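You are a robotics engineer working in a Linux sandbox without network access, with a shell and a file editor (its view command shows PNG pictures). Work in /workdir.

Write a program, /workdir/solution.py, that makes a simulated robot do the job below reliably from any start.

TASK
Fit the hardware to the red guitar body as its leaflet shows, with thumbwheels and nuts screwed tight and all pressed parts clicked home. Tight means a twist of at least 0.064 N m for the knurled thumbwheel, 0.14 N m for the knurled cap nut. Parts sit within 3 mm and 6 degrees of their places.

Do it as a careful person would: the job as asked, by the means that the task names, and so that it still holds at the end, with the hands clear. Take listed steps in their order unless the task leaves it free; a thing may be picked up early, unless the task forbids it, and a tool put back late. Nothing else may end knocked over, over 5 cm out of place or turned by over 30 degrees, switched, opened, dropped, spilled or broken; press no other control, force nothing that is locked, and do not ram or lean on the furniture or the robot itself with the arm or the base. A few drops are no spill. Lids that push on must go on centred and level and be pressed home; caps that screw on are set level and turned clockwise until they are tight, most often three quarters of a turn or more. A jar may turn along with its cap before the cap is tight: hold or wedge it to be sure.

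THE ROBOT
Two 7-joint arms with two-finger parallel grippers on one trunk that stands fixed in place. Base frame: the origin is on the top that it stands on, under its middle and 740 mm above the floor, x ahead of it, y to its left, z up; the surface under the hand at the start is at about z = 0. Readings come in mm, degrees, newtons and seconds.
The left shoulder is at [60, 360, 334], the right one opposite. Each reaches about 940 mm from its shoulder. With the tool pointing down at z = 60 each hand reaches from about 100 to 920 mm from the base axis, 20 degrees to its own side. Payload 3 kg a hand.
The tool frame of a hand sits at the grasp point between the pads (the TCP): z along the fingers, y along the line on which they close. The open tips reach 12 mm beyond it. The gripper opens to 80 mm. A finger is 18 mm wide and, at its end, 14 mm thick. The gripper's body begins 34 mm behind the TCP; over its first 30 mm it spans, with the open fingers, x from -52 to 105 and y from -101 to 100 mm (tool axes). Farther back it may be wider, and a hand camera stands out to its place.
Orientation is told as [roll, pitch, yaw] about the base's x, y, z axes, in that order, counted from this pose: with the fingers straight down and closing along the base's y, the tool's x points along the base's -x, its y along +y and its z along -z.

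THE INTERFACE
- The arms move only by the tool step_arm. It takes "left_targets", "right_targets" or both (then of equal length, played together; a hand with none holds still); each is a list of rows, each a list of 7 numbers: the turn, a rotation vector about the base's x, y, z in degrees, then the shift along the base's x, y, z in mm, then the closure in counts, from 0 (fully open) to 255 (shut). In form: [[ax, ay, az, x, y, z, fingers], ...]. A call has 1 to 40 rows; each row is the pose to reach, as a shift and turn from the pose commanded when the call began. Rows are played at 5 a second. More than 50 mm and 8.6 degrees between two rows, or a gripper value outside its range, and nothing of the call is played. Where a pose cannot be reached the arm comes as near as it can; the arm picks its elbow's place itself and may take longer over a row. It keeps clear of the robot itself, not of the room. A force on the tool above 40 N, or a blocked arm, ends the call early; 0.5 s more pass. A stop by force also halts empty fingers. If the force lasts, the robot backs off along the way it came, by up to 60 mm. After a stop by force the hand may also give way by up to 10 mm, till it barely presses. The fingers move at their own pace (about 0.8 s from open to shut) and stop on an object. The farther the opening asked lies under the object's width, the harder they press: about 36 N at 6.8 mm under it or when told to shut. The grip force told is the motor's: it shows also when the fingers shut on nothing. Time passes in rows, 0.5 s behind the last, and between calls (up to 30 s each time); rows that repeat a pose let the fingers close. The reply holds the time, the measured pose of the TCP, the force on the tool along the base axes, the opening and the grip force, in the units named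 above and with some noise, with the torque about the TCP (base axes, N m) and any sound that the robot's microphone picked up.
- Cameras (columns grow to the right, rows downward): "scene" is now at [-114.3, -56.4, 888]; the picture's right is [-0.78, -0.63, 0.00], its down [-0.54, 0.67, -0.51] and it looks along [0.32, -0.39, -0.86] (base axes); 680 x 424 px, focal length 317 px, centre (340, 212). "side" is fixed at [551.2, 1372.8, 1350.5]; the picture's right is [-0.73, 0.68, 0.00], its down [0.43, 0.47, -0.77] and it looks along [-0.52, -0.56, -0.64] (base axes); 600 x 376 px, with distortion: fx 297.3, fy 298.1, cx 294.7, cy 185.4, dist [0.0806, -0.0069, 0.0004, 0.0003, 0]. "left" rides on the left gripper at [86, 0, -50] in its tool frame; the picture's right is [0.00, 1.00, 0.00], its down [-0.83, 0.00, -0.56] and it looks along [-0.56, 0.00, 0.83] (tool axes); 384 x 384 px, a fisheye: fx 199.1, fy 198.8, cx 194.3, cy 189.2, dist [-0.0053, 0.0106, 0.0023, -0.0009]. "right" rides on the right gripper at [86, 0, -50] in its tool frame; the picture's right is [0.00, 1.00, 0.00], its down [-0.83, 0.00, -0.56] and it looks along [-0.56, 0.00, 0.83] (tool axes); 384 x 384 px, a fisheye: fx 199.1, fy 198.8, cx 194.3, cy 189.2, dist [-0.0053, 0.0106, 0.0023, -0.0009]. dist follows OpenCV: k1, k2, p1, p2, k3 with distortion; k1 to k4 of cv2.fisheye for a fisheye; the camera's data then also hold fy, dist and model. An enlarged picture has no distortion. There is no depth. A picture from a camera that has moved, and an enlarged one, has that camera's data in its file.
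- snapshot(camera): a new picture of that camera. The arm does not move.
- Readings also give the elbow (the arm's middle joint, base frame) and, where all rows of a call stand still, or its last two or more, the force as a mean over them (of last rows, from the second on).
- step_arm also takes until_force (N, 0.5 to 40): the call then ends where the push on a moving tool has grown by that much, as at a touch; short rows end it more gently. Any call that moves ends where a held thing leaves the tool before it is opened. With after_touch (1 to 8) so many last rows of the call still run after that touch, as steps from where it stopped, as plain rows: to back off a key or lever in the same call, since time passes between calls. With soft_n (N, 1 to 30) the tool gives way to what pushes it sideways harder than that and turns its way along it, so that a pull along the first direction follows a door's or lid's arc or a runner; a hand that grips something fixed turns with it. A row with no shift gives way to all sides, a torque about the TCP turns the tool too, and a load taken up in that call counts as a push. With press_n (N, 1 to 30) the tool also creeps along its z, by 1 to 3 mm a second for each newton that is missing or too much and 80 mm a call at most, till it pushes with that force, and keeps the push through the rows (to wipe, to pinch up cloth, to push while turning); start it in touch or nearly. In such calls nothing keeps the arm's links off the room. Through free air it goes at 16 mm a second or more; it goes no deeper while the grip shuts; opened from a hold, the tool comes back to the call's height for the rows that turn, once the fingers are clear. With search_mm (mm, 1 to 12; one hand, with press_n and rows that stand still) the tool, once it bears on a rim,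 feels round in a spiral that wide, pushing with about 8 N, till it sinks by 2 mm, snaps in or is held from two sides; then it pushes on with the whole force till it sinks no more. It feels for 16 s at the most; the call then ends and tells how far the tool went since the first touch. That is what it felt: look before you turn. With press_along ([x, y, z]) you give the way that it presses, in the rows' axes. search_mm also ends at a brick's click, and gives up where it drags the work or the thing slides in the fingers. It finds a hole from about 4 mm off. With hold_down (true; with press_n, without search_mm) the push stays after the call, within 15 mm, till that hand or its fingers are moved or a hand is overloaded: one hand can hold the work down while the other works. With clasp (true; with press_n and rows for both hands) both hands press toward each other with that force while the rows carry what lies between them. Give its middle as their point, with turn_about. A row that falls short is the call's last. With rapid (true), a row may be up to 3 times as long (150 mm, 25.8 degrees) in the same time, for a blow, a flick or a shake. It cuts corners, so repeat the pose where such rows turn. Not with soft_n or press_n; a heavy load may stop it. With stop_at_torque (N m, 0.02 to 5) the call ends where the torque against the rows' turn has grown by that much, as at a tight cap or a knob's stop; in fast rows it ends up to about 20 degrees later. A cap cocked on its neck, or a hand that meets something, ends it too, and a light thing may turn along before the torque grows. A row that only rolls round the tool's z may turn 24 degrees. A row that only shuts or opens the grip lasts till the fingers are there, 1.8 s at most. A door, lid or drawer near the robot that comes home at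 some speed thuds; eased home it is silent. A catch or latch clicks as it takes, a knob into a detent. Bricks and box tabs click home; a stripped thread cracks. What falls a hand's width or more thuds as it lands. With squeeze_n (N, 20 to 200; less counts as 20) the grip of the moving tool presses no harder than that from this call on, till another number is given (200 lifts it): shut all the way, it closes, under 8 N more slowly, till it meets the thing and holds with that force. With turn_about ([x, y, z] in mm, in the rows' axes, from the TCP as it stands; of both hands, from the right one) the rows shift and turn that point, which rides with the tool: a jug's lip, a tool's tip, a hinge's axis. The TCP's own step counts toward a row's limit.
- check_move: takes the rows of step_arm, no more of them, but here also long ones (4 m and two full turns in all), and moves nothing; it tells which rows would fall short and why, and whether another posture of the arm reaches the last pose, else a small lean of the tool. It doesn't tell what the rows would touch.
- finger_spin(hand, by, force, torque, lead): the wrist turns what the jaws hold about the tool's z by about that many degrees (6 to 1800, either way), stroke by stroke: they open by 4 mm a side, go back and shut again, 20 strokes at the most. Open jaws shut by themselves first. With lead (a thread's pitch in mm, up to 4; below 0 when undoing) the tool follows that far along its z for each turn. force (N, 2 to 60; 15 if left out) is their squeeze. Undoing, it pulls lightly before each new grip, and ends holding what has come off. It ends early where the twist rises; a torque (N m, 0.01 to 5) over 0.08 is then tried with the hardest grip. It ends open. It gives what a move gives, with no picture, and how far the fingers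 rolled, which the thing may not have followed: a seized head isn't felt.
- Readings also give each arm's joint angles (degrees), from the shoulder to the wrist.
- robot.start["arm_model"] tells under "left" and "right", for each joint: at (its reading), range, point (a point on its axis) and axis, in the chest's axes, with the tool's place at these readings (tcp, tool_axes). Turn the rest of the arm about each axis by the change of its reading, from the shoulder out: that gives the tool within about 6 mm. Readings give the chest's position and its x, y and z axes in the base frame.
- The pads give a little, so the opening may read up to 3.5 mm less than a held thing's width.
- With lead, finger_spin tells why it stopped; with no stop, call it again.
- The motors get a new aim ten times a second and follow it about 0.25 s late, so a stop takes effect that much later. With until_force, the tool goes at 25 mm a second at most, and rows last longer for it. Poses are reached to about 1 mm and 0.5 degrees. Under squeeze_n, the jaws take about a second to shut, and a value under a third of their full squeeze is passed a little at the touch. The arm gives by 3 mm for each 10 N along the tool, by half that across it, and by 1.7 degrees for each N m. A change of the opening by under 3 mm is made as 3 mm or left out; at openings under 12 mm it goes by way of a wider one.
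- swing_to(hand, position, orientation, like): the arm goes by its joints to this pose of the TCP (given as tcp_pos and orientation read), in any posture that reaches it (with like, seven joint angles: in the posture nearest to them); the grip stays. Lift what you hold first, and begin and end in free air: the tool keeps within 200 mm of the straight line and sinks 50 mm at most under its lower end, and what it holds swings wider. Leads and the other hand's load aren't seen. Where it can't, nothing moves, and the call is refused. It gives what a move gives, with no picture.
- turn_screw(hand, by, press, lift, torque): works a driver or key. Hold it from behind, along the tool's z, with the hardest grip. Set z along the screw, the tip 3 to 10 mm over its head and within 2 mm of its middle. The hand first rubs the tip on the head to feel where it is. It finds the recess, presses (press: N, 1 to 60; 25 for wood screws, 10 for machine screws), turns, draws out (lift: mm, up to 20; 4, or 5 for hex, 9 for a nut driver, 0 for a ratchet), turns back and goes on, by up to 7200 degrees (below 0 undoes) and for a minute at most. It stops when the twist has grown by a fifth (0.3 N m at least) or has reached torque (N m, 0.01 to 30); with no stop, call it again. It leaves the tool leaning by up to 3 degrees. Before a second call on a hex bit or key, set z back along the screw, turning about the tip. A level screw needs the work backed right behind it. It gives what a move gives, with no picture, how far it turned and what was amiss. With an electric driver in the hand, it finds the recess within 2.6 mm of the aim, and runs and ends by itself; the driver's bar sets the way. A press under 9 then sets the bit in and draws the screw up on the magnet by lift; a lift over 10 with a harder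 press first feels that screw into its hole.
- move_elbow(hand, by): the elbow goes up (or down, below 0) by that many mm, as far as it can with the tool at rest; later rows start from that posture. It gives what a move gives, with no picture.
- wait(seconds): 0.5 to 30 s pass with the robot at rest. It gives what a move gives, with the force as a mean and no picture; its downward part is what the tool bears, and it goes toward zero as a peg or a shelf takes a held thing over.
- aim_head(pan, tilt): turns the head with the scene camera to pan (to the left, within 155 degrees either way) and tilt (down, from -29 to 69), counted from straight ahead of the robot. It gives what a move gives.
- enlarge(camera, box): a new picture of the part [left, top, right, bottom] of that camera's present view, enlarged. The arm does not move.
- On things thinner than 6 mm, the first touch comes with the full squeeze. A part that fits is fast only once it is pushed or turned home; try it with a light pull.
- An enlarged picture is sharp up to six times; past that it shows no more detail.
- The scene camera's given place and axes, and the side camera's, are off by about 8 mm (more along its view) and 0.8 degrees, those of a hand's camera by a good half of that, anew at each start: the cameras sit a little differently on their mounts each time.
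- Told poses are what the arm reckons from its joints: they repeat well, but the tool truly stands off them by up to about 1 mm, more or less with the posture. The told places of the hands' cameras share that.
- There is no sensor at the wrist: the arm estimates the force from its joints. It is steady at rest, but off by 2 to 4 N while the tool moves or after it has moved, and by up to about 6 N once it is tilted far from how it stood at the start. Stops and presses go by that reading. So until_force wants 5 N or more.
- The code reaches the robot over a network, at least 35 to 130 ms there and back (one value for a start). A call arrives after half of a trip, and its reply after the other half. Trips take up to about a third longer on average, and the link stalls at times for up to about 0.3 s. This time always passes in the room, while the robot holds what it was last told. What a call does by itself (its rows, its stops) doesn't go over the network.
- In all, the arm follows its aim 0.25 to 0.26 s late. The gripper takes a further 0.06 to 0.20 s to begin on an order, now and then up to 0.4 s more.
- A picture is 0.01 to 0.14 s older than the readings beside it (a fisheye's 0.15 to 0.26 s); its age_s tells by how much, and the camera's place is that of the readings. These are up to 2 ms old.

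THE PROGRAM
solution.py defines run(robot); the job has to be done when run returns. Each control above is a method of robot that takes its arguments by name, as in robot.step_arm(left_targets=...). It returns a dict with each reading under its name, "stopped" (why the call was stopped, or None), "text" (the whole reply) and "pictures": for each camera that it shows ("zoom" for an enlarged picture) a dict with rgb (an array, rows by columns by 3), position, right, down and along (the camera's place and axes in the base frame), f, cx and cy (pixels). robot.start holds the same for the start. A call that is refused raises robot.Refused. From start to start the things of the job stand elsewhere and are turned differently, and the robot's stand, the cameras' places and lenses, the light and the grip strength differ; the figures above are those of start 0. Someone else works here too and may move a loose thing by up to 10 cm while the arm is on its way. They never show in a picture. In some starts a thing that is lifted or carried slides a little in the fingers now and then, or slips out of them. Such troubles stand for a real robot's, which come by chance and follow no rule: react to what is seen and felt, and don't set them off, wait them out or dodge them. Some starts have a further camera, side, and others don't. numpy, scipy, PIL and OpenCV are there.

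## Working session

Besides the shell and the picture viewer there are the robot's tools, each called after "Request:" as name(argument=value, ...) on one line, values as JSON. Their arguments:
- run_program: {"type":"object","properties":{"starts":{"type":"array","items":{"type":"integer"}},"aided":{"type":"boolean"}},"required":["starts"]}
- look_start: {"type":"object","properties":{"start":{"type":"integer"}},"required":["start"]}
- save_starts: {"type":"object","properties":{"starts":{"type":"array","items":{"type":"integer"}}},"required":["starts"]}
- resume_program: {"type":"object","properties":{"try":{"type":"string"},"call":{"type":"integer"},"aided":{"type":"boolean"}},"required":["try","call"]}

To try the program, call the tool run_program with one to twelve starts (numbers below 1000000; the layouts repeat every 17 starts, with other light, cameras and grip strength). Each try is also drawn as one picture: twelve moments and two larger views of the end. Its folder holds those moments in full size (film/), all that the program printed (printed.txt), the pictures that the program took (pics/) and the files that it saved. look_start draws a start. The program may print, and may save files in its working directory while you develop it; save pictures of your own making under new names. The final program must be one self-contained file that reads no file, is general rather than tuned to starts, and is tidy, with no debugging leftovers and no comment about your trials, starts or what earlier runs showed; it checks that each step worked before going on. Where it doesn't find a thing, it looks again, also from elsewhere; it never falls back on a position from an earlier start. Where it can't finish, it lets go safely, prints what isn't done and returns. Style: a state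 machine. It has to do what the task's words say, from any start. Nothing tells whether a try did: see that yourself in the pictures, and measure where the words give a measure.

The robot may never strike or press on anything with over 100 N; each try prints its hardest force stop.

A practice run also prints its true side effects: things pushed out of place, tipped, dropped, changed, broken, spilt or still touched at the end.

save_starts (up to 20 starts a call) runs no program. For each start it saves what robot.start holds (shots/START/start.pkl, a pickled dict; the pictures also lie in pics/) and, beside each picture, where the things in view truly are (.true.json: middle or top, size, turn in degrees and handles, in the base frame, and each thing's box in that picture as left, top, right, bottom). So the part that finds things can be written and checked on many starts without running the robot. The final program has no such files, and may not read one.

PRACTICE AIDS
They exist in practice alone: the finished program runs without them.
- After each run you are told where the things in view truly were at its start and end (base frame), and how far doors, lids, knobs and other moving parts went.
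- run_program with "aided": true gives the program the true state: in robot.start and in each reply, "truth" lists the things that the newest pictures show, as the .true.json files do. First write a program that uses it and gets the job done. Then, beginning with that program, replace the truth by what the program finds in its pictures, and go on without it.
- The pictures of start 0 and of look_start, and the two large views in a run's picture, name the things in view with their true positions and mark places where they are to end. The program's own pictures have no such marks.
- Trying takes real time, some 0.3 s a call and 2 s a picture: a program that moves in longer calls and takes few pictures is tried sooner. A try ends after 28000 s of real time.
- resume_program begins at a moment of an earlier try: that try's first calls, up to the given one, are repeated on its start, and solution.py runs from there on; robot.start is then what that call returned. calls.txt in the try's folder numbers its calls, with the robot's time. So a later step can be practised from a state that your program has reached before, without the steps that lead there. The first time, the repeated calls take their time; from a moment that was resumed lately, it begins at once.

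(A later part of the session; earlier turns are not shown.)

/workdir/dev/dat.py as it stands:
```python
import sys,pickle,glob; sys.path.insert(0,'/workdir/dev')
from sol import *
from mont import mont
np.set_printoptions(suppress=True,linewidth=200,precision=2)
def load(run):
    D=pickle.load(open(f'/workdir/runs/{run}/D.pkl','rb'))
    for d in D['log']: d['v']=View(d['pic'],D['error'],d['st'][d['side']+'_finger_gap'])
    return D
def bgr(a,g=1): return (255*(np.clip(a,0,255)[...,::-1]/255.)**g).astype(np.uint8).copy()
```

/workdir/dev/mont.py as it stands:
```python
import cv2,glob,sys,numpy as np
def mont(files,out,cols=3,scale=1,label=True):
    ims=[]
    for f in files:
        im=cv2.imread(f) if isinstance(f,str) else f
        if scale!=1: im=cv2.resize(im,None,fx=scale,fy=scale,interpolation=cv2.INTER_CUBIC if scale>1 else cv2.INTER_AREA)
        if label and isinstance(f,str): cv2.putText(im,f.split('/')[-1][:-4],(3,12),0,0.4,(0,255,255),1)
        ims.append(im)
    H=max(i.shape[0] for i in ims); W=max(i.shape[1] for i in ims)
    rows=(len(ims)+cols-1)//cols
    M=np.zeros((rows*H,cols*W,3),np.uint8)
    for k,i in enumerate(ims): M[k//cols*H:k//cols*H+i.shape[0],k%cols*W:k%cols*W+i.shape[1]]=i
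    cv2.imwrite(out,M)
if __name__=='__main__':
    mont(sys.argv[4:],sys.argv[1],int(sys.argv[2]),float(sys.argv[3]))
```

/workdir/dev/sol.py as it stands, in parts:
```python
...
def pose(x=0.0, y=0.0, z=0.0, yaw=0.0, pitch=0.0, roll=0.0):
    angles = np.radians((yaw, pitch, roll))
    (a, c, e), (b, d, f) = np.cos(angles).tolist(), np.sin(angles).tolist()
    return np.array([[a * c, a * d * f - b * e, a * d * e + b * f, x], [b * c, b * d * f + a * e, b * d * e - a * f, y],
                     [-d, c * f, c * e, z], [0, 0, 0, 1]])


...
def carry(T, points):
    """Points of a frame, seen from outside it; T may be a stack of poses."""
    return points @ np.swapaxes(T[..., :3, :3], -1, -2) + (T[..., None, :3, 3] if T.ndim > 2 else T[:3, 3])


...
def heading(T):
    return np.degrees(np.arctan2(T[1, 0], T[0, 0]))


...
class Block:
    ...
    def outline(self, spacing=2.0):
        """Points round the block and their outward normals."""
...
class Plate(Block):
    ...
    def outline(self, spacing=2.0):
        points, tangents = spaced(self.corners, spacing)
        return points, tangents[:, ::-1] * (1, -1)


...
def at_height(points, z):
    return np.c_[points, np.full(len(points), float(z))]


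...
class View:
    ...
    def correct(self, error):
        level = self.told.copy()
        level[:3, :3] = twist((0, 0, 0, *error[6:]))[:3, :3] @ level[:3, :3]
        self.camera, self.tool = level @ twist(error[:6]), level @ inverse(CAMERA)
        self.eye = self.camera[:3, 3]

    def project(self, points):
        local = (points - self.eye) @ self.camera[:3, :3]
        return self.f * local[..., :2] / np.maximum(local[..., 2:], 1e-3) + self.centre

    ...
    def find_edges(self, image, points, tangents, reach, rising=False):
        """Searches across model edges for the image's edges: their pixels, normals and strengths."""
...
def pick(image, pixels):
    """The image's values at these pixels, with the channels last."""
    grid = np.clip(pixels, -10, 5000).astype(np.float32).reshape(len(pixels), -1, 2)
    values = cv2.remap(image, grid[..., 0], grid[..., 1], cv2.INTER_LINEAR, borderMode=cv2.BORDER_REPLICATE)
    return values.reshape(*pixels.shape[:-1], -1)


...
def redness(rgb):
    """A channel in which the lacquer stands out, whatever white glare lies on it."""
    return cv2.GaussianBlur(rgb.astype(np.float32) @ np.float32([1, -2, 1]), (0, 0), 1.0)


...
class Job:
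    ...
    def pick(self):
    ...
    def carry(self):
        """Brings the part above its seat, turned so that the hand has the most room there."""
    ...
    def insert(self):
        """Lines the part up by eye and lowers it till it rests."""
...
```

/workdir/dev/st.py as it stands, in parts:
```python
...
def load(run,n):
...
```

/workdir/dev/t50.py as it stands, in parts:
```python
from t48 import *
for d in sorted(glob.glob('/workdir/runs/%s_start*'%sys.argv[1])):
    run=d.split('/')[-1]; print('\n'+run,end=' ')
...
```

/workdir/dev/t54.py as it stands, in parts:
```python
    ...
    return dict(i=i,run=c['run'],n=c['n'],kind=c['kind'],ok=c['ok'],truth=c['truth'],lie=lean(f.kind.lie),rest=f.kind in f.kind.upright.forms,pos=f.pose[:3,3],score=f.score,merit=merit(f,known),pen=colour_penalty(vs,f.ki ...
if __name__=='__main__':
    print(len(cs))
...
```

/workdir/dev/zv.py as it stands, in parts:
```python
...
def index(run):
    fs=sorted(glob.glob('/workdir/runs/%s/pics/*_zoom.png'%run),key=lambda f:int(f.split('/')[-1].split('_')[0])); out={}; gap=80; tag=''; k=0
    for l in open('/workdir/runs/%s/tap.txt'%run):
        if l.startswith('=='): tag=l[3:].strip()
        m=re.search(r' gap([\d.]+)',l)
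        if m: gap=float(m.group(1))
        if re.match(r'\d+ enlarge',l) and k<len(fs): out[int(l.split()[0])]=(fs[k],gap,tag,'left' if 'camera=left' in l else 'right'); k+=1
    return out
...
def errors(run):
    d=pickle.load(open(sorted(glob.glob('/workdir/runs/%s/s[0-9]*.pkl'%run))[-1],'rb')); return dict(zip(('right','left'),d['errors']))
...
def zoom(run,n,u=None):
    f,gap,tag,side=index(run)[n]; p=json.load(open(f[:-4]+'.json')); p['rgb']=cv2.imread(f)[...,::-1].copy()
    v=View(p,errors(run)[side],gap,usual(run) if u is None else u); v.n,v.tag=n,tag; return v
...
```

```bash
cd /workdir; python3 - <<'E'
import sys; sys.path.insert(0,'dev')
from st import *
for d in sorted(glob.glob('runs/041_start*')):
    f=sorted(glob.glob(d+'/s[0-9]*.pkl'))[-1]; s=pickle.load(open(f,'rb')); print(d[5:],s['errors'][0],s['room'].guitar[:3,3],'%.2f'%heading(s['room'].guitar))
E
grep -n -A48 "^def fit_guitar" src/40_view.py; head -32 runs/041_start529/tap.txt | cut -c1-190; grep "see_guitar\|look_closer" runs/041_start529/log.txt | awk '{$1="";print}' | tail -42 | cut -c1-80 | tr '\n' ';'
```

```text
041_start510 [-2.83 -3.57 -4.21  0.13 -0.28 -0.34 -0.    0.06  0.  ] [ 380.18 -496.91   50.  ] 0.06
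041_start514 [-4.09  6.43  8.14  0.25  0.44 -0.19 -0.4   0.41 -0.  ] [ 328.83 -446.08   50.  ] -0.42
041_start516 [ 0.3   0.73  5.18 -0.01 -0.17  0.27 -0.05 -0.07 -0.  ] [ 380.58 -296.69   50.  ] -0.14
041_start519 [ 2.8  -2.59  4.2   0.14 -0.49  0.12  0.03 -0.09  0.  ] [ 380.81 -396.95   50.  ] -0.04
041_start525 [ 1.67 -2.14  0.92  0.01  0.24 -0.4  -0.09  0.02  0.  ] [ 380.06 -397.2    50.  ] -0.02
041_start526 [-7.28  3.28 -1.63 -0.22  0.44 -0.07  0.02 -0.02  0.  ] [ 380.11 -497.     50.  ] -0.19
041_start529 [ 1.89  7.86  1.82 -0.16 -0.35 -0.48 -0.01 -0.06 -0.24] [ 380.46 -147.81   50.  ] 0.06
041_start530 [ 4.93 -2.24 -6.67  0.31  0.24 -0.09 -0.05  0.02 -0.26] [ 379.76 -396.91   50.  ] -0.02
041_start534 [ 1.37 -1.26 -3.65 -0.12 -0.06  0.11  0.17  0.04 -0.  ] [ 380.32 -396.89   50.  ] 0.05
041_start535 [-6.27 -4.02 -0.83 -0.75  0.    0.39  0.01  0.02 -0.  ] [ 379.98 -297.57   50.  ] 0.01
041_start537 [-6.73 -2.02  2.77  0.08 -0.08 -0.24  0.07  0.05 -0.  ] [ 380.28 -297.2    50.  ] 0.22
041_start541 [ 3.49  0.14 -3.27 -0.36 -0.3   0.26  0.01 -0.04  0.  ] [ 381.   -397.82   50.  ] 0.09
153:def fit_guitar(views, cavities, guitar, error, guitar_known=False):
154-    """Fits a camera's error, and the guitar's pose unless it is known, to the rims of the cavities."""
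155-    points, normals = (np.vstack(part) for part in zip(*(cavity.outline(3) for cavity in cavities)))
156-    points, tangents = at_height(points, 0), at_height(normals[:, ::-1] * (-1, 1), 0)
157-    images = [redness(view.rgb) for view in views]
158-    spread = np.r_[[8] * 3, [1] * 3, 0.05, 0.05, 0.01, [0.01 if guitar_known else 100] * 3]
159-
160-    def placed(values):
161-        for view in views:
162-            view.correct(values[:9])
163-        return guitar @ pose(*values[9:11], yaw=values[11])
164-
165-    def misses(values):
166-        rim = carry(placed(values), points)
167-        return np.concatenate([dot(view.project(rim) - pixels, across)[strength > 6]
168-                               for view, (pixels, across, strength) in zip(views, seen)] + [values / spread])
169-
170-    values = np.r_[error, 0, 0, 0]
171-    for reach in (10, 8, 5, 3, 1.5, 0.8, 0.8):
172-        T = placed(values)
173-        seen = [view.find_edges(image, carry(T, points), tangents @ T[:3, :3].T, reach, rising=True)
174-                for view, image in zip(views, images)]
175-        result = least_squares(misses, values, loss="cauchy", f_scale=max(0.5, reach / 2))
176-        values = result.x
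177-    shown = sum(view.shows(carry(T, points)).sum() for view in views)
178-    return placed(values), values[:9], (np.abs(result.fun[:-12]) < 1).sum() / max(shown, 100)
179-
180-
181-def edge_match(view, poses, points, tangents):
182-    """For a stack of poses: how well a picture follows a shape's edge at each point, and how much of it shows there."""
183-    placed = carry(poses, points)
184-    pixels = view.project(placed)
185-    step = view.project(carry(poses, points + 0.1 * tangents)) - pixels
186-    along = unit(step)
187-    doubled = np.stack([along[..., 1] ** 2 - along[..., 0] ** 2, -2 * along[..., 0] * along[..., 1]], -1)
188-    length = 10 * dot(step, along) / view.scale(poses[0, :3, 3])
189-    return dot(pick(view.grain, pixels), doubled), pick(view.open, pixels)[..., 0] * length
190-
191-
192-def agreement(view, shape, T):
193-    """How well the edges of a shape that should show are there: about 1 if all are clear."""
194-    (match,), (length,) = edge_match(view, T[None], *shape.edges(carry(inverse(T), view.eye)))
195-    return match[length > 0].sum() / max((length > 0).sum(), 0.3 * len(match))
196-
197-
198-def evidence(views, shape, poses, expected=0.25):
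199-    """For each of a stack of like poses, the length of the edges that the pictures bear out, less those that they lack."""
200-    middle, total = inverse(poses[len(poses) // 2]), 0
201-    for view in views:
== START
1 2s step_arm left=6x[0.0, 0.0, 0.0, -133.2, 0.0, 116.0, 0.0] -> [399.7, -43.1, 419.7] F[-0.2, -0.8, -0.7] gap80.1 q[41, -6, 8, 113, 1, 73, 49] 
2 4s swing_to like=[6.7, -17.6, 5.6, 123.6, 0.6, 73.9, 32.9] -> [511.7, 258.7, 426.2] F[0.3, -1.9, -0.1] gap80.1 q[7, -18, 5, 124, 1, 74, 33] 
3 6s swing_to like=[-27.6, -28.8, 2.8, 134.3, 0.3, 74.5, 16.4] -> [423.0, 527.4, 420.1] F[-0.4, 0.1, -0.9] gap80.1 q[-26, -29, 2, 134, 0, 75, 17] 
4 9s swing_to like=[-62.0, -40.0, 0.0, 145.0, 0.0, 75.0, 0.0] -> [219.9, 660.8, 402.1] F[-0.1, -2.4, -1.3] gap80.1 q[-60, -40, -1, 145, -1, 75, 1] 
5 10s wait seconds=0.5 -> [402.0, -461.2, 325.1] F[0.2, -0.1, -0.1] gap80.1 q[-16, -34, 0, 152, 0, 62, -16] 
== FIND_GUITAR
6 11s swing_to like=[6.1, -21.9, 1.7, 131.8, 3.7, 93.9, 7.0] -> [400.0, -300.0, 380.3] F[1.2, 0.0, -1.0] gap80.1 q[6, -22, 2, 132, 4, 94, 7] 
7 12s wait seconds=0.5 -> [400.3, -299.9, 380.1] F[1.2, 0.6, -0.9] gap80.1 q[6, -22, 2, 132, 4, 94, 7] 
8 enlarge camera=right box=[53, 40, 336, 323] 
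9 14s swing_to like=[25.9, -20.6, 5.9, 148.5, 8.4, 60.9, 27.0] -> [372.0, -148.8, 270.1] F[1.1, 0.4, -1.1] gap80.1 q[25, -21, 7, 148, 8, 61, 27] 
10 15s wait seconds=0.5 -> [371.8, -148.6, 269.7] F[0.8, 0.1, -1.2] gap80.1 q[25, -21, 7, 149, 9, 61, 27] 
11 enlarge camera=right box=[91, 59, 297, 265] 
12 18s swing_to like=[1.8, -14.9, 38.1, 155.9, 15.3, 37.0, 107.0] -> [371.4, -119.0, 190.2] F[1.7, 0.7, -0.7] gap80.1 q[3, -15, 37, 156, 15, 37, 107] 
13 19s wait seconds=0.5 -> [371.5, -118.9, 190.4] F[1.6, 0.6, -0.6] gap80.1 q[3, -15, 37, 156, 15, 37, 107] 
14 enlarge camera=right box=[92, 67, 282, 257] 
15 24s swing_to like=[23.3, -20.8, 3.0, 164.7, 1.8, 36.1, -55.0] -> [371.1, -208.1, 190.1] F[0.9, 0.0, 0.0] gap80.1 q[25, -21, 2, 165, 1, 36, -55] 
16 25s wait seconds=0.5 -> [371.2, -208.1, 190.1] F[1.0, 0.0, 0.0] gap80.1 q[25, -21, 2, 165, 1, 36, -54] 
17 enlarge camera=right box=[106, 67, 296, 257] 
18 27s swing_to like=[21.3, -26.3, 16.6, 159.0, -2.8, 42.4, -111.0] -> [372.2, -148.4, 250.5] F[0.9, -0.4, -0.9] gap80.1 q[22, -26, 16, 159, -3, 42, -111] 
19 28s wait seconds=0.5 -> [371.7, -148.9, 250.5] F[1.4, 0.1, -0.6] gap80.1 q[22, -26, 16, 159, -3, 42, -111] 
20 enlarge camera=right box=[99, 75, 295, 271] 
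21 31s swing_to like=[33.1, -28.1, 1.4, 163.1, -0.3, 35.1, -175.0] -> [371.6, -149.1, 249.6] F[0.8, 1.4, -0.8] gap80.1 q[36, -28, -2, 163, -2, 35, -174] 
22 32s wait seconds=0.5 -> [371.8, -149.1, 249.6] F[0.8, 1.3, -0.6] gap80.1 q[36, -28, -2, 163, -2, 35, -174] 
23 enlarge camera=right box=[94, 75, 290, 271] 
24 35s swing_to like=[36.6, -16.2, 0.9, 158.3, -1.0, 32.9, -66.2] -> [375.9, -118.8, 208.9] F[0.7, -0.3, -0.7] gap80.1 q[36, -16, 2, 158, -1, 33, -66] 
25 39s swing_to like=[37.5, -4.3, 3.6, 153.6, 0.5, 30.7, 41.0] -> [372.0, -88.8, 160.3] F[0.7, -0.1, -0.7] gap80.1 q[30, -4, 11, 154, 2, 31, 40] 
26 40s wait seconds=0.5 -> [371.9, -88.9, 160.3] F[0.7, -0.1, -0.8] gap80.1 q[30, -4, 11, 154, 2, 31, 40] 
27 enlarge camera=right box=[107, 77, 283, 253] 
28 42s swing_to like=[0.3, -20.9, 32.7, 168.1, 21.6, 31.6, 13.0] -> [351.3, -208.2, 159.8] F[-0.1, -0.1, -1.8] gap80.1 q[0, -21, 33, 168, 22, 32, 13] 
29 43s wait seconds=0.5 -> [351.2, -208.3, 159.7] F[-0.1, -0.1, -2.0] gap80.1 q[0, -21, 33, 168, 22, 32, 13] 
30 enlarge camera=right box=[111, 97, 277, 263] 
 look_closer d [ 0.12 0.41 0. -0. -0. -0.71] 1.24; look_closer d [-0.17 0.17 0.4 0. -0. 0.03] 1.08; look_closer d [ 0.37 0.02 0. -0. 0. 0.11] 0.82; look_closer d [ 0.11 0.22 0.56 -0. -0. -0.03] 0.81; look_closer d [ 0.25 -0.43 0. 0. -0. 0.04] 1.07; look_closer d [-0.16 -0.24 0.26 -0. -0. -0.08] 0.97; look_closer d [-0.08 0.16 -0. -0. 0. 0. ] 0.84; look_closer d [-0.04 -0.02 0.13 -0. 0. 0. ] 0.69; look_closer d [ 0.53 -0.3 0. -0. 0. 0. ] 0.48; look_closer d [ 0.35 0.96 0.72 -0. -0. 0. ] 0.52; look_closer d [ 0.16 -0.41 0. 0. 0. -0. ] 0.72; look_closer d [ 0.62 -0.26 0.58 0. 0. -0. ] 0.71; look_closer d [ 0.09 -0.24 0. -0. 0. -0.74] 1.06; look_closer d [ 0.04 0. 0.43 -0. 0. 0. ] -0.05; look_closer d [-0.4 -0.07 0. 0.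 0. 0.06] 0.92; look_closer d [-0.07 -0.14 -0.09 0. 0. -0.02] 0.78; look_closer d [-0.31 0.03 0. -0. 0. -0.14] 1.06; look_closer d [-0.14 -0.12 0.54 -0. 0. -0.08] 0.92; look_closer d [-0.23 0.12 0. 0. 0. 0. ] 0.81; look_closer d [ 0.03 -0.04 -0.01 0. 0. 0. ] 0.67; look_closer d [-0.12 -0.45 0. -0. -0. 0. ] 0.86; look_closer d [-0.26 -0.41 0. 0. -0. 0. ] 0.80; look_closer d [-0.04 -0.17 0.08 0. -0. 0. ] 0.68; look_closer d [ 0.27 -0.03 0. 0. 0. 0.29] 0.78; look_closer d [-0.05 0.09 0.12 0. -0. 0. ] 0.71; look_closer d [-0.15 0.45 0. 0. -0. -0. ] 0.62; look_closer d [-0.13 -0.12 0.7 0. -0. -0. ] 0.46; look_closer d [-0.01 0.17 0. -0. 0. 0.06] 0.67; look_closer d [-0.07 -0.1 0.03 -0. -0. 0.01] 0.68; look_closer d [-0.04 -0.27 0. 0. 0. 0.02] 1.25; look_closer d [-0.11 0.04 0.12 0. 0. -0.01] 1.24; look_closer d [-0.26 0.24 0. -0. -0. 0.61] 1.21; look_closer d [-0.03 0.02 -0.06 0. -0. -0. ] 1.21; see_guitar d [-0.71 0.79 0.16 0. -0. -0.01] 0.64; see_guitar d [-0.61 1.23 -0.18 -0.05 -0.03 -0.12] 0.83; look_closer d [ 0.48 -0.42 0. 0. -0. -0. ] 1.13; look_closer d [ 0.03 -0.04 -0.01 0. -0. -0. ] 1.13; look_closer d [ 0.04 0.03 0. 0. -0. -0. ] 1.12; look_closer d [ 0.02 -0.05 0.13 0. -0. -0. ] 1.15; look_closer d [ 0.49 -0.41 0. 0. -0. -0. ] 1.07; look_closer d [ 0.09 0. -0.33 0. -0. 0. ] 1.04; see_guitar d [ 0.6 1.16 0.13 0.04 -0.02 -0.04] 0.83;
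```

```bash
cd /workdir; sed -n 1,135p src/40_view.py; cat runs/041_start529/pics/*011*.json 2>/dev/null | head -c 900; ls runs/041_start529/pics | head -20
```

```text
# ---------------------------------------------------------------------------------- seeing

CAMERA = np.array([[0, -0.8269, -0.5623, 86.2], [1, 0, 0, 0], [0, -0.5623, 0.8269, -50.85], [0, 0, 0, 1]])
TINTS = np.float32([[1 / 3, 1, 0], [1 / 3, -1, 1], [1 / 3, 0, -1]])


class View:
    """An undistorted picture of a hand camera. `error` holds that camera's mounting error and tilt."""

    def __init__(self, picture, error, gap, usual_mat):
        self.rgb, self.f, self.usual_mat = picture["rgb"], picture["f"], usual_mat
        self.centre = np.array([picture["cx"], picture["cy"]])
        self.told = np.eye(4)
        self.told[:3] = np.transpose([picture[key] for key in ("right", "down", "along", "position")])
        self.told[:3, :3] = Rotation.from_matrix(self.told[:3, :3]).as_matrix()
        self.correct(error)
        self.open = np.ones(self.rgb.shape[:2], np.uint8)
        for low, high in hand_boxes(gap)[np.r_[:2, -6:0]]:
            skin = carry(self.tool, box_skin(low - 0.7, high + 0.7, 30))
            ahead = skin[(skin - self.eye) @ self.camera[:3, 2] > 5]
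            cv2.fillConvexPoly(self.open, cv2.convexHull(np.round(self.project(ahead)).astype(np.int32)), 0)
        self.open[:3] = self.open[-3:] = self.open[:, :3] = self.open[:, -3:] = 0

    def correct(self, error):
        level = self.told.copy()
        level[:3, :3] = twist((0, 0, 0, *error[6:]))[:3, :3] @ level[:3, :3]
        self.camera, self.tool = level @ twist(error[:6]), level @ inverse(CAMERA)
        self.eye = self.camera[:3, 3]

    def project(self, points):
        local = (points - self.eye) @ self.camera[:3, :3]
        return self.f * local[..., :2] / np.maximum(local[..., 2:], 1e-3) + self.centre

    def shows(self, points):
        """Whether points lie in the picture, and not behind the camera's own hand."""
        return self.sample(self.open, points)[..., 0] > 0

    def without(self, outline):
        """The view without what lies behind an outline."""
        view = copy.copy(self)
        view.open = cv2.fillPoly(self.open.copy(), [np.round(self.project(outline).clip(-1e4, 1e4)).astype(np.int32)], 0)
        return view

    def shrunk(self, factor):
        """The view with fewer pixels, in which edges are wider."""
        view = copy.copy(self)
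        view.f, view.centre = self.f / factor, (self.centre + 0.5) / factor - 0.5
        tones, view.open = (cv2.resize(image, None, fx=1 / factor, fy=1 / factor, interpolation=cv2.INTER_AREA)
                            for image in (self.tones, self.open))
        view.grain = edge_field(cv2.GaussianBlur(tones, (0, 0), 1.0), 2.5)
        return view

    def scale(self, point):
        """Pixels for each mm at a point."""
        return self.f / np.linalg.norm(point - self.eye)

    @cached_property
    def tones(self):
        """The picture on a scale on which equal contrasts are equal steps, in light and in shadow."""
        return cv2.GaussianBlur(np.log(self.rgb.astype(np.float32) + 12), (0, 0), 1.0)

    @cached_property
    def grain(self):
        return edge_field(self.tones, 2.5)

    @cached_property
    def mat(self):
        """A small picture of the green mat: its colour times its share in each pixel, and that share."""
        colours = self.tones @ TINTS
        share = np.float32((colours[..., 1:2] < -0.025) & (colours[..., 2:] > 0.05)) * self.open[..., None]
        return cv2.resize(np.dstack([colours * share, share]), None, fx=0.125, fy=0.125, interpolation=cv2.INTER_AREA)

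    @cached_property
    def tints(self):
        """The picture's colours as they differ from those of the mat near by, or else from its usual ones."""
        near = cv2.GaussianBlur(self.mat, (0, 0), 3 * self.f / self.eye[2]) + 0.01 * self.mat.mean((0, 1)) + 0.003 * self.usual_mat
        return self.tones @ TINTS - cv2.resize(near[..., :3] / (near[..., 3:] + 1e-9), self.open.shape[::-1])

    def at_heights(self, pixels, heights):
        """The points that lie on each pixel's line of sight at each of the heights."""
        rays = at_height((pixels - self.centre) / self.f, 1) @ self.camera[:3, :3].T
        return self.eye + rays[:, None] * (np.array(heights)[:, None] - self.eye[2]) / rays[:, None, 2:]

    def sample(self, image, points):
        return pick(image, self.project(points))

    def find_edges(self, image, points, tangents, reach, rising=False):
        """Searches across model edges for the image's edges: their pixels, normals and strengths."""
        pixels = self.project(points)
        along = unit(self.project(points + 0.1 * tangents) - pixels)
        across = np.c_[-along[:, 1], along[:, 0]]
        reach = max(2.5, reach * self.scale(points.mean(0)))
        steps = np.arange(-np.ceil(reach) - 1, np.ceil(reach) + 1.1, 0.5)
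        lines = pixels[:, None] + steps[:, None] * across[:, None]
        profile = sum(pick(image, lines + side * along[:, None]) for side in (-1.5, 0, 1.5)) / 3
        slope, steps = profile[:, 4:] - profile[:, :-4], steps[2:-2]
        slope = slope[..., 0] if rising else np.linalg.norm(slope, axis=2)
        peaks = (slope[:, 1:-1] >= slope[:, :-2]) & (slope[:, 1:-1] > slope[:, 2:])
        best = 1 + np.argmax(peaks * slope[:, 1:-1] * np.exp(-0.5 * (steps[1:-1] / reach) ** 2), 1)
        before, peak, after = (slope[np.arange(len(best)), best + k] for k in (-1, 0, 1))
        shift = steps[best] + np.clip(0.25 * (before - after) / np.minimum(before - 2 * peak + after, -1e-6), -0.5, 0.5)
        return pixels + shift[:, None] * across, across, peak * peaks.any(1) * self.shows(points)


def pick(image, pixels):
    """The image's values at these pixels, with the channels last."""
    grid = np.clip(pixels, -10, 5000).astype(np.float32).reshape(len(pixels), -1, 2)
    values = cv2.remap(image, grid[..., 0], grid[..., 1], cv2.INTER_LINEAR, borderMode=cv2.BORDER_REPLICATE)
    return values.reshape(*pixels.shape[:-1], -1)


def edge_field(tones, blur):
    """Two channels that hold each edge's direction as a doubled angle, with a length of about 1 on a clear edge."""
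    gx, gy = (cv2.Sobel(tones, cv2.CV_32F, *order, scale=1 / 8) for order in ((1, 0), (0, 1)))
    xx, yy, xy = dot(gx, gx), dot(gy, gy), dot(gx, gy)
    energy = 0.5 * (xx + yy) + cv2.GaussianBlur(xx + yy, (0, 0), blur) * 0.7 + 0.0004
    return np.dstack([xx - yy, 2 * xy]) / energy[..., None]


def ground_grid(centre, half, cell, z):
    """A rectangle of level points round a centre; rows run along x, columns along y."""
    axes = [middle + np.arange(-reach, reach + cell / 2, cell) for middle, reach in zip(centre, np.broadcast_to(half, 2))]
    return np.stack(np.meshgrid(*axes, [z], indexing="ij"), -1)[:, :, 0]


def redness(rgb):
    """A channel in which the lacquer stands out, whatever white glare lies on it."""
    return cv2.GaussianBlur(rgb.astype(np.float32) @ np.float32([1, -2, 1]), (0, 0), 1.0)


def spot_guitar(view):
    """The guitar's rough pose from its red top with the cavities in it, or None."""
    grid = ground_grid(view.at_heights([view.centre], [GUITAR_TOP])[0, 0], 520, 2, GUITAR_TOP)
000_left.json
000_left.png
000_right.json
000_right.png
000_scene.json
000_scene.png
000_side.json
000_side.png
010_zoom.json
010_zoom.png
013_zoom.json
013_zoom.png
017_zoom.json
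017_zoom.png
021_zoom.json
021_zoom.png
024_zoom.json
024_zoom.png
028_zoom.json
028_zoom.png
```

```bash
cd /workdir; python3 - <<'E'
import cv2,numpy as np,glob
fs=sorted(glob.glob('runs/041_start*/pics/000_right.png'))
im=[cv2.resize(cv2.imread(f)[150:300,60:330],None,fx=2,fy=2,interpolation=cv2.INTER_CUBIC) for f in fs]
for i,f in zip(im,fs): cv2.putText(i,f[14:17],(5,20),0,0.7,(255,255,255),2)
cv2.imwrite('pics/g1.png',np.vstack([np.hstack(im[i:i+3]) for i in(0,3,6,9)]))
E
cat runs/041_start529/pics/010_zoom.json; grep -n -A22 "^def hand_boxes" src/*.py | cut -d- -f3-; cat dev/zv.py
```

```text
{"position": [339.6, -299.8, 461.5], "right": [-0.0004, 1.0, 0.0008], "down": [0.985, 0.0003, 0.1728], "along": [0.1728, 0.0009, -0.985], "f": 169.4, "cx": 191.3, "cy": 207.6, "age_s": 0.175}src/20_shape.py:90:def hand_boxes(gap):
    """The gripper's body, its camera and, last, its fingers, as boxes in the tool frame."""
    boxes = [((-14, -93, -40), (14, 93, -34)), ((-20, -102, -160), (20, 102, -40)), ((-32, -45, -115), (32, 45, -75)),
             ((-52, -18, -90), (-20, 18, -45)), ((20, -14, -100), (105, 14, -58)), ((72, -14, -85), (95, 14, -48.7))]
    for half_width, inner, outer, back, front in ((9, 0, 14.5, -6, 12), (9, 8, 20, -14, -6), (10, 10, 27, -34, -14)):
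        boxes.append(((-half_width, gap / 2 + inner, back), (half_width, gap / 2 + outer, front)))
        boxes.append(((-half_width, -gap / 2 - outer, back), (half_width, -gap / 2 - inner, front)))
    return np.array(boxes, float)


@cache
def hand_skin():
    """Points on one shut finger, and on those faces of the hand and the wrist that may meet something."""
    boxes = hand_boxes(0)
    body = [box_skin(np.maximum(low, (-200, -200, high[2] - 25)), high, 13) for low, high in boxes[:-6]]
    wrist = [at_height(disc(0, 0, 100, 0).outline(15)[0], z) for z in (-110, -160, -210)]
    return np.vstack([box_skin(low, high, 6.1) for low, high in boxes[-6::2]]), np.vstack(body + wrist)


@dataclass
class Shape:
    """A rigid thing: solid blocks, and marks (holes, dots) on them. Its origin lies under its middle."""
    blocks: list
# zoom pictures of a run as Views, by call number
import sys,glob,json,re,pickle,functools
sys.path.insert(0,'/workdir/dev')
from st import *
from mont import mont
from pfit import draw
from dat import bgr
@functools.cache
def index(run):
    fs=sorted(glob.glob('/workdir/runs/%s/pics/*_zoom.png'%run),key=lambda f:int(f.split('/')[-1].split('_')[0])); out={}; gap=80; tag=''; k=0
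    for l in open('/workdir/runs/%s/tap.txt'%run):
        if l.startswith('=='): tag=l[3:].strip()
        m=re.search(r' gap([\d.]+)',l)
        if m: gap=float(m.group(1))
        if re.match(r'\d+ enlarge',l) and k<len(fs): out[int(l.split()[0])]=(fs[k],gap,tag,'left' if 'camera=left' in l else 'right'); k+=1
    return out
@functools.cache
def errors(run):
    d=pickle.load(open(sorted(glob.glob('/workdir/runs/%s/s[0-9]*.pkl'%run))[-1],'rb')); return dict(zip(('right','left'),d['errors']))
@functools.cache
def usual(run): return np.mean([zoom(run,n,np.zeros(4,np.float32)).mat for n in [k for k,x in index(run).items() if x[2]=='SURVEY'][:24:3]],(0,1,2))
def zoom(run,n,u=None):
    f,gap,tag,side=index(run)[n]; p=json.load(open(f[:-4]+'.json')); p['rgb']=cv2.imread(f)[...,::-1].copy()
    v=View(p,errors(run)[side],gap,usual(run) if u is None else u); v.n,v.tag=n,tag; return v
def zooms(run,a,b): return [zoom(run,n) for n in index(run) if a<=n<=b]
def crop(v,pt,half=35,size=200,text=''):
    c=v.project(np.array(pt,float)); s=size/2/(half*v.scale(np.array(pt,float)))
    M=np.float32([[s,0,size/2-s*c[0]],[0,s,size/2-s*c[1]]]); im=cv2.warpAffine(bgr(v.rgb,.75),M,(size,size),flags=cv2.INTER_CUBIC)
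    cv2.putText(im,'%s %d %s %.1fpx'%(text,v.n,v.tag[:4],v.scale(np.array(pt,float))),(2,10),0,.35,(0,255,255),1); return im
```

View /workdir/pics/g1.png

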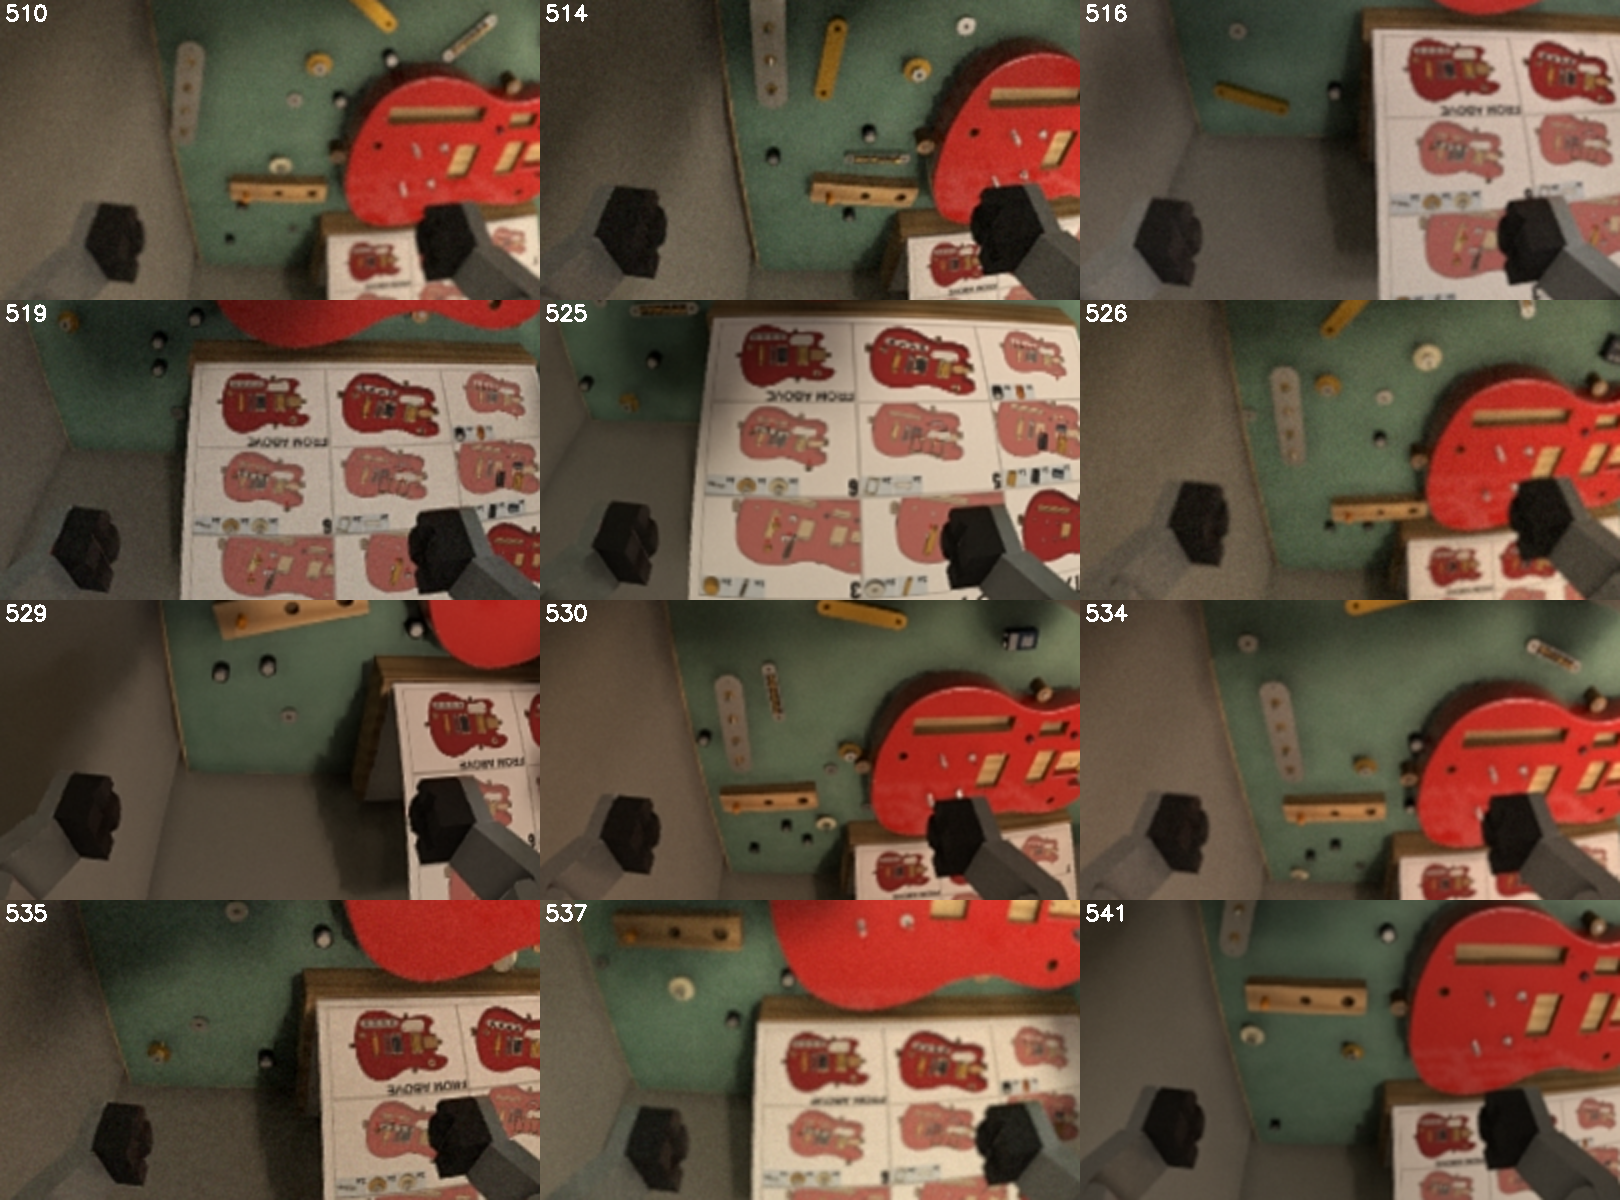

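```bash
cd /workdir; cat > dev/t60.py <<'E'
# calibration against the finger pads
import sys; sys.path.insert(0,'/workdir/dev')
from zv import *
import sol
U=np.zeros(4,np.float32)
def views_of(run): return [zoom(run,n,U) for n,x in index(run).items() if x[2]=='FIND_GUITAR']
def patchim(v,s):
    Y,Z=np.meshgrid(np.arange(30,62,.2),np.arange(24,-22,-.2))
    P=np.stack([9+0*Y,s*Y,Z],-1); return pick(v.tones,v.project(carry(v.tool,P))).mean(-1).astype(np.float32)
def grad(p): return np.dstack([cv2.Sobel(cv2.GaussianBlur(p,(0,0),2),cv2.CV_32F,*o) for o in((1,0),(0,1))])
def norm(g): return g/(np.linalg.norm(g,axis=2,keepdims=True)+0.25)
def shift(p,ref):
    r=cv2.matchTemplate(norm(grad(p)),ref[25:-25,25:-25],cv2.TM_CCORR); y,x=np.unravel_index(r.argmax(),r.shape); return np.array([x-25,y-25])*.2
if __name__=='__main__':
    runs=[d.split('/')[-1] for p in('037','039','040','041') for d in sorted(glob.glob('/workdir/runs/%s_start*'%p))]
    V={r:views_of(r) for r in runs}
    P={r:[patchim(V[r][0],s) for s in(-1,1)] for r in runs}
    refs=[np.mean([norm(grad(P[r][k])) for r in runs],0).astype(np.float32) for k in(0,1)]
    pickle.dump(refs,open('/workdir/dev/padref.pkl','wb'))
    cv2.imwrite('pics/g1.png',np.vstack([np.hstack([np.clip((P[r][k]-2.4)*90,0,255) for r in runs[-12:]]) for k in(0,1)]+[np.hstack([np.linalg.norm(refs[k%2],axis=2)*255 for k in range(12)])]).astype(np.uint8))
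    for r in runs: print(r,len(V[r]),errors(r)['right'],shift(P[r][0],refs[0]),shift(P[r][1],refs[1]))
E
python3 dev/t60.py
```

```text
037_start204 8 [-3.15  0.15  1.31 -0.51 -0.21  0.23 -0.05 -0.03 -0.27] [ 0.2 -0.2] [ 0.  -0.2]
037_start205 8 [-1.87 -3.19 11.65 -0.37 -0.18 -0.17  0.02  0.   -0.  ] [ 0.6 -1.4] [-0.2 -1. ]
037_start206 8 [ 3.38 -4.97  6.27 -0.19  0.03 -0.22 -0.09  0.   -0.2 ] [-0.4 -1.2] [ 0.2 -1. ]
037_start207 8 [ 2.42 -2.26  8.18 -0.18  0.05 -0.6   0.03  0.11 -0.  ] [ 0.6 -1. ] [ 0.  -0.8]
037_start208 5 [ 2.51  2.63 -1.1  -0.14  0.31 -0.27  0.08 -0.02  0.  ] [-0.2  0.4] [0.  0.2]
037_start209 8 [ 2.49  4.02 -3.66  0.1   0.01  0.24 -0.04 -0.04 -0.  ] [0.  0.4] [-0.4  1. ]
037_start210 8 [ -0.65  -1.76 -10.45  -0.3    0.5    0.32   0.04   0.03  -0.  ] [0.4 0.2] [-0.2  0.6]
037_start211 8 [-1.54 -0.03  4.33 -0.21  0.28  0.15  0.02  0.14 -0.  ] [ 0.2 -0.2] [ 0.  -0.2]
037_start215 8 [ 2.37 -2.42  2.   -0.13  0.26 -0.39 -0.08 -0.05 -0.  ] [ 0.2 -0.2] [-0.2 -0.2]
037_start216 8 [-0.72 -1.43  3.31 -0.07  0.14  0.3  -0.06 -0.1  -0.  ] [ 0.2 -0.2] [-0.2 -0.2]
037_start217 8 [-0.24 -2.59  2.34  0.14  0.07 -0.06  0.03  0.09  0.  ] [ 0.  -0.8] [ 0.2 -0.6]
037_start220 8 [ 2.74 -0.04 -3.35  0.27  0.46  0.3  -0.    0.01 -0.  ] [0.  0.2] [-0.2  0.4]
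039_start408 8 [-1.65  4.8  -0.9   0.2  -0.11  0.01  0.02 -0.04  0.  ] [0. 1.] [-0.4  0.8]
039_start409 8 [-2.48  4.23  8.86 -0.29  0.14  0.26 -0.06  0.04  0.  ] [0.  0.4] [-0.4  0.2]
039_start411 8 [-2.95 -1.69 -4.18 -0.06  0.02 -0.82  0.06  0.07 -0.  ] [ 0.2 -0.2] [ 0.2 -0.2]
039_start413 8 [  3.41   1.8  -13.9   -0.21   0.22   0.53   0.06   0.12  -0.  ] [1. 2.] [1.2 2.2]
040_start410 8 [-0.53 -1.39 -1.75 -0.41  0.15  0.03 -0.04  0.   -0.  ] [0.2 0.2] [0. 0.]
040_start412 5 [ 0.27 -0.48  8.43 -0.04  0.17 -0.15  0.02  0.02 -0.  ] [ 0.2 -0.2] [-0.6 -0.2]
040_start414 8 [-0.41  1.97  2.1   0.16  0.14 -0.25  0.04  0.03 -0.  ] [0. 0.] [-0.2  0.6]
040_start415 8 [-0.21 -0.9   2.1   0.18  0.04 -0.07 -0.06 -0.1   0.  ] [-0.2 -0.2] [-0.2  0. ]
040_start416 8 [-2.05 -1.48 -8.75 -0.11  1.08 -0.7   0.02 -0.09 -0.4 ] [-0.6  0.6] [0.6 0.2]
040_start417 8 [-0.81  2.28  1.31  0.31  0.14  0.02  0.06  0.05 -0.38] [-1.   0.8] [0.8 0. ]
040_start418 8 [ 6.04  0.18 -4.28 -0.2  -0.26  0.17 -0.03 -0.06 -0.28] [-0.4  0.2] [0.6 0.4]
040_start419 8 [ 2.2   3.05 -8.57 -0.07 -0.39 -0.18  0.02  0.01 -0.  ] [0.  0.4] [0.  0.8]
040_start420 8 [ 0.76  3.97  0.18 -0.33 -0.15 -0.35  0.08 -0.03 -0.  ] [-0.2  0.2] [0.  0.4]
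040_start421 8 [ 1.43  0.87  1.5   0.13  0.18  0.12 -0.04  0.03 -0.  ] [0.2 0.2] [-0.4  0.4]
040_start422 8 [-3.28  2.1   5.33  0.23  0.27  0.36 -0.1   0.09 -0.  ] [-0.2  0.4] [-0.2  0. ]
040_start423 8 [ 3.48 -2.12 -4.06 -0.2  -0.28 -0.44  0.09  0.   -0.  ] [ 0.  -0.4] [ 0.2 -0.2]
041_start510 8 [-2.83 -3.57 -4.21  0.13 -0.28 -0.34 -0.    0.06  0.  ] [-0.2 -0.2] [0.2 0. ]
041_start514 5 [-4.09  6.43  8.14  0.25  0.44 -0.19 -0.4   0.41 -0.  ] [-0.4  1.8] [-2.  2.]
041_start516 8 [ 0.3   0.73  5.18 -0.01 -0.17  0.27 -0.05 -0.07 -0.  ] [0.  0.2] [-0.4  0.6]
041_start519 8 [ 2.8  -2.59  4.2   0.14 -0.49  0.12  0.03 -0.09  0.  ] [-0.4 -0.6] [ 0.  -0.4]
041_start525 8 [ 1.67 -2.14  0.92  0.01  0.24 -0.4  -0.09  0.02  0.  ] [ 0.4 -0.2] [-0.6  0.4]
041_start526 8 [-7.28  3.28 -1.63 -0.22  0.44 -0.07  0.02 -0.02  0.  ] [0.2 1.2] [-0.6  0.4]
041_start529 8 [ 1.89  7.86  1.82 -0.16 -0.35 -0.48 -0.01 -0.06 -0.24] [-2.   2.8] [-1.   3.2]
041_start530 8 [ 4.93 -2.24 -6.67  0.31  0.24 -0.09 -0.05  0.02 -0.26] [-0.4  0.2] [0.6 0.2]
041_start534 8 [ 1.37 -1.26 -3.65 -0.12 -0.06  0.11  0.17  0.04 -0.  ] [0. 0.] [-0.2  0. ]
041_start535 8 [-6.27 -4.02 -0.83 -0.75  0.    0.39  0.01  0.02 -0.  ] [ 0.4 -0.8] [-0.2 -0.6]
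041_start537 8 [-6.73 -2.02  2.77  0.08 -0.08 -0.24  0.07  0.05 -0.  ] [0. 0.] [ 0.  -0.4]
041_start541 8 [ 3.49  0.14 -3.27 -0.36 -0.3   0.26  0.01 -0.04  0.  ] [-0.6  0.4] [-0.2  0.4]
```

```bash
cd /workdir; cat > dev/t61.py <<'E'
# calibration variants
import sys; sys.path.insert(0,'/workdir/dev')
from t60 import *
def fg(views,cavities,guitar,error,tilt=0.05,floor=0.5):
    points, normals = (np.vstack(part) for part in zip(*(cavity.outline(3) for cavity in cavities)))
    points, tangents = at_height(points, 0), at_height(normals[:, ::-1] * (-1, 1), 0)
    images = [redness(view.rgb) for view in views]
    spread = np.r_[[8] * 3, [1] * 3, tilt, tilt, 0.001, [100] * 3]
    def placed(values):
        for view in views: view.correct(values[:9])
        return guitar @ pose(*values[9:11], yaw=values[11])
    def offs(values):
        rim = carry(placed(values), points)
        return [dot(view.project(rim) - pixels, across)[strength > 6] for view, (pixels, across, strength) in zip(views, seen)]
    def misses(values):
        off=np.concatenate(offs(values)); s=max(floor,reach/2)
        return np.r_[np.sign(off)*s*np.sqrt(np.log1p((off/s)**2)), values/spread]
    values = np.r_[error, 0, 0, 0]
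    for reach in (10, 8, 5, 3, 1.5, 0.8, 0.8):
        T = placed(values)
        seen = [view.find_edges(image, carry(T, points), tangents @ T[:3, :3].T, reach, rising=True) for view, image in zip(views, images)]
        values = least_squares(misses, values).x
    return placed(values), values[:9], [(len(o),round(float(np.median(np.abs(o))),2)) for o in offs(values)]
def pads(v):
    Y,Z=np.meshgrid(np.arange(30,62,.2),np.arange(24,-22,-.2)); return [shift(patchim(v,s),refs[k]) for k,s in enumerate((-1,1))]
if __name__=='__main__':
    refs=pickle.load(open('/workdir/dev/padref.pkl','rb'))
    for r in sys.argv[1:]:
        V=views_of(r); G=pickle.load(open(sorted(glob.glob('runs/%s/s[0-9]*.pkl'%r))[-1],'rb'))['room'].guitar
        for tilt in (0.05,0.01):
            T,e,res=fg(V,GUITAR_CAVITIES,G,np.zeros(9),tilt)
            print(r,tilt,T[:2,3],'%.2f'%heading(T),e,*pads(V[0]),res)
E
python3 dev/t61.py 041_start529 041_start514 039_start413 040_start417 041_start534 037_start208 040_start412; grep -h "guitar\|tray" runs/041_start514/calls.txt | head -3; python3 -c "
import json
for n in (4,2):
  for t in json.load(open('/workdir/shots/%d/pics/000_scene.true.json'%n)) if True else []:
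    print(t if isinstance(t,str) else (t['name'],t['centre'],t['yaw']) if 'guitar' in t['name'] or 'tray' in t['name'] else '',end=' ')
"
```

```text
041_start529 0.05 [ 379.92 -147.27] -0.02 [ 1.42  7.87  1.81 -0.16 -0.37 -0.24 -0.02 -0.05 -0.  ] [-1.2  2.6] [-1.8  3.6] [(274, 0.22), (326, 0.12), (301, 0.12), (304, 0.18), (284, 0.12), (295, 0.13), (197, 0.09), (129, 0.2)]
041_start529 0.01 [ 379.72 -147.19] -0.01 [ 1.46  7.78  1.76 -0.18 -0.38 -0.25 -0.   -0.01 -0.  ] [-1.2  2.6] [-1.6  3.4] [(275, 0.21), (325, 0.16), (301, 0.16), (304, 0.19), (284, 0.13), (295, 0.12), (197, 0.11), (129, 0.23)]
041_start514 0.05 [ 330.16 -447.15] -0.16 [-3.13  6.08  8.43  0.17  0.12  0.25 -0.13  0.15 -0.  ] [-0.4  1.2] [-1.8  1.8] [(332, 0.18), (332, 0.37), (285, 0.42), (294, 0.24), (70, 0.27)]
041_start514 0.01 [ 330.9  -446.52] -0.38 [-2.62  5.96  8.56  0.15 -0.04  0.42 -0.01  0.01 -0.  ] [-0.4  0.8] [-1.8  1.8] [(332, 0.21), (332, 0.46), (287, 0.42), (294, 0.39), (70, 0.49)]
039_start413 0.05 [ 380.4  -296.78] -0.02 [  3.36   1.86 -13.85  -0.2    0.23   0.53   0.04   0.09   0.  ] [1. 2.] [1.  2.2] [(319, 0.21), (330, 0.11), (304, 0.15), (297, 0.19), (296, 0.18), (304, 0.16), (219, 0.1), (127, 0.26)]
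039_start413 0.01 [ 380.76 -296.94] 0.00 [  3.2    1.98 -13.77  -0.18   0.26   0.53   0.     0.01   0.  ] [1. 2.] [1.  2.2] [(317, 0.22), (330, 0.12), (304, 0.23), (297, 0.15), (295, 0.17), (304, 0.24), (219, 0.12), (127, 0.35)]
040_start417 0.05 [ 380.31 -397.22] -0.06 [-1.56  2.32  1.36  0.32  0.11  0.39  0.01  0.03 -0.  ] [0.2 0.4] [-0.4  0.2] [(331, 0.2), (328, 0.21), (307, 0.3), (308, 0.44), (293, 0.19), (295, 0.2), (200, 0.13), (122, 0.23)]
040_start417 0.01 [ 380.45 -397.27] -0.06 [-1.61  2.37  1.42  0.33  0.12  0.41  0.    0.   -0.  ] [0.2 0.4] [-0.6  0.2] [(331, 0.22), (327, 0.19), (307, 0.28), (308, 0.46), (293, 0.18), (295, 0.21), (200, 0.12), (122, 0.21)]
041_start534 0.05 [ 380.36 -397.06] 0.06 [ 1.22 -1.25 -3.65 -0.12 -0.03  0.12  0.13  0.03 -0.  ] [0. 0.] [-0.4  0. ] [(332, 0.11), (328, 0.17), (310, 0.12), (306, 0.13), (289, 0.16), (294, 0.16), (201, 0.1), (125, 0.27)]
041_start534 0.01 [ 380.47 -397.54] 0.07 [ 0.78 -1.2  -3.64 -0.12  0.07  0.14  0.02  0.    0.  ] [0.4 0. ] [-0.6  0.2] [(332, 0.1), (328, 0.18), (310, 0.16), (306, 0.23), (290, 0.27), (294, 0.2), (201, 0.11), (125, 0.34)]
037_start208 0.05 [ 329.98 -446.65] 0.31 [ 2.33  2.71 -1.13 -0.13  0.35 -0.28  0.05 -0.02  0.  ] [-0.2  0.6] [-0.2  0.4] [(332, 0.12), (332, 0.11), (304, 0.15), (309, 0.12), (126, 0.09)]
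037_start208 0.01 [ 329.89 -446.86] 0.36 [ 2.07  2.78 -1.18 -0.12  0.41 -0.31  0.   -0.    0.  ] [0.  0.6] [-0.2  0.4] [(332, 0.12), (332, 0.11), (304, 0.17), (308, 0.14), (126, 0.1)]
040_start412 0.05 [ 329.92 -446.93] 0.10 [ 0.24 -0.47  8.43 -0.04  0.17 -0.14  0.02  0.02 -0.  ] [ 0.2 -0.2] [-0.6 -0.2] [(332, 0.2), (332, 0.26), (305, 0.16), (298, 0.18), (118, 0.16)]
040_start412 0.01 [ 329.99 -447.  ] 0.09 [ 0.17 -0.44  8.42 -0.03  0.18 -0.13  0.    0.   -0.  ] [ 0.2 -0.2] [-0.6 -0.2] [(332, 0.2), (332, 0.26), (305, 0.15), (298, 0.19), (118, 0.18)]
time_s things time_s things 
```

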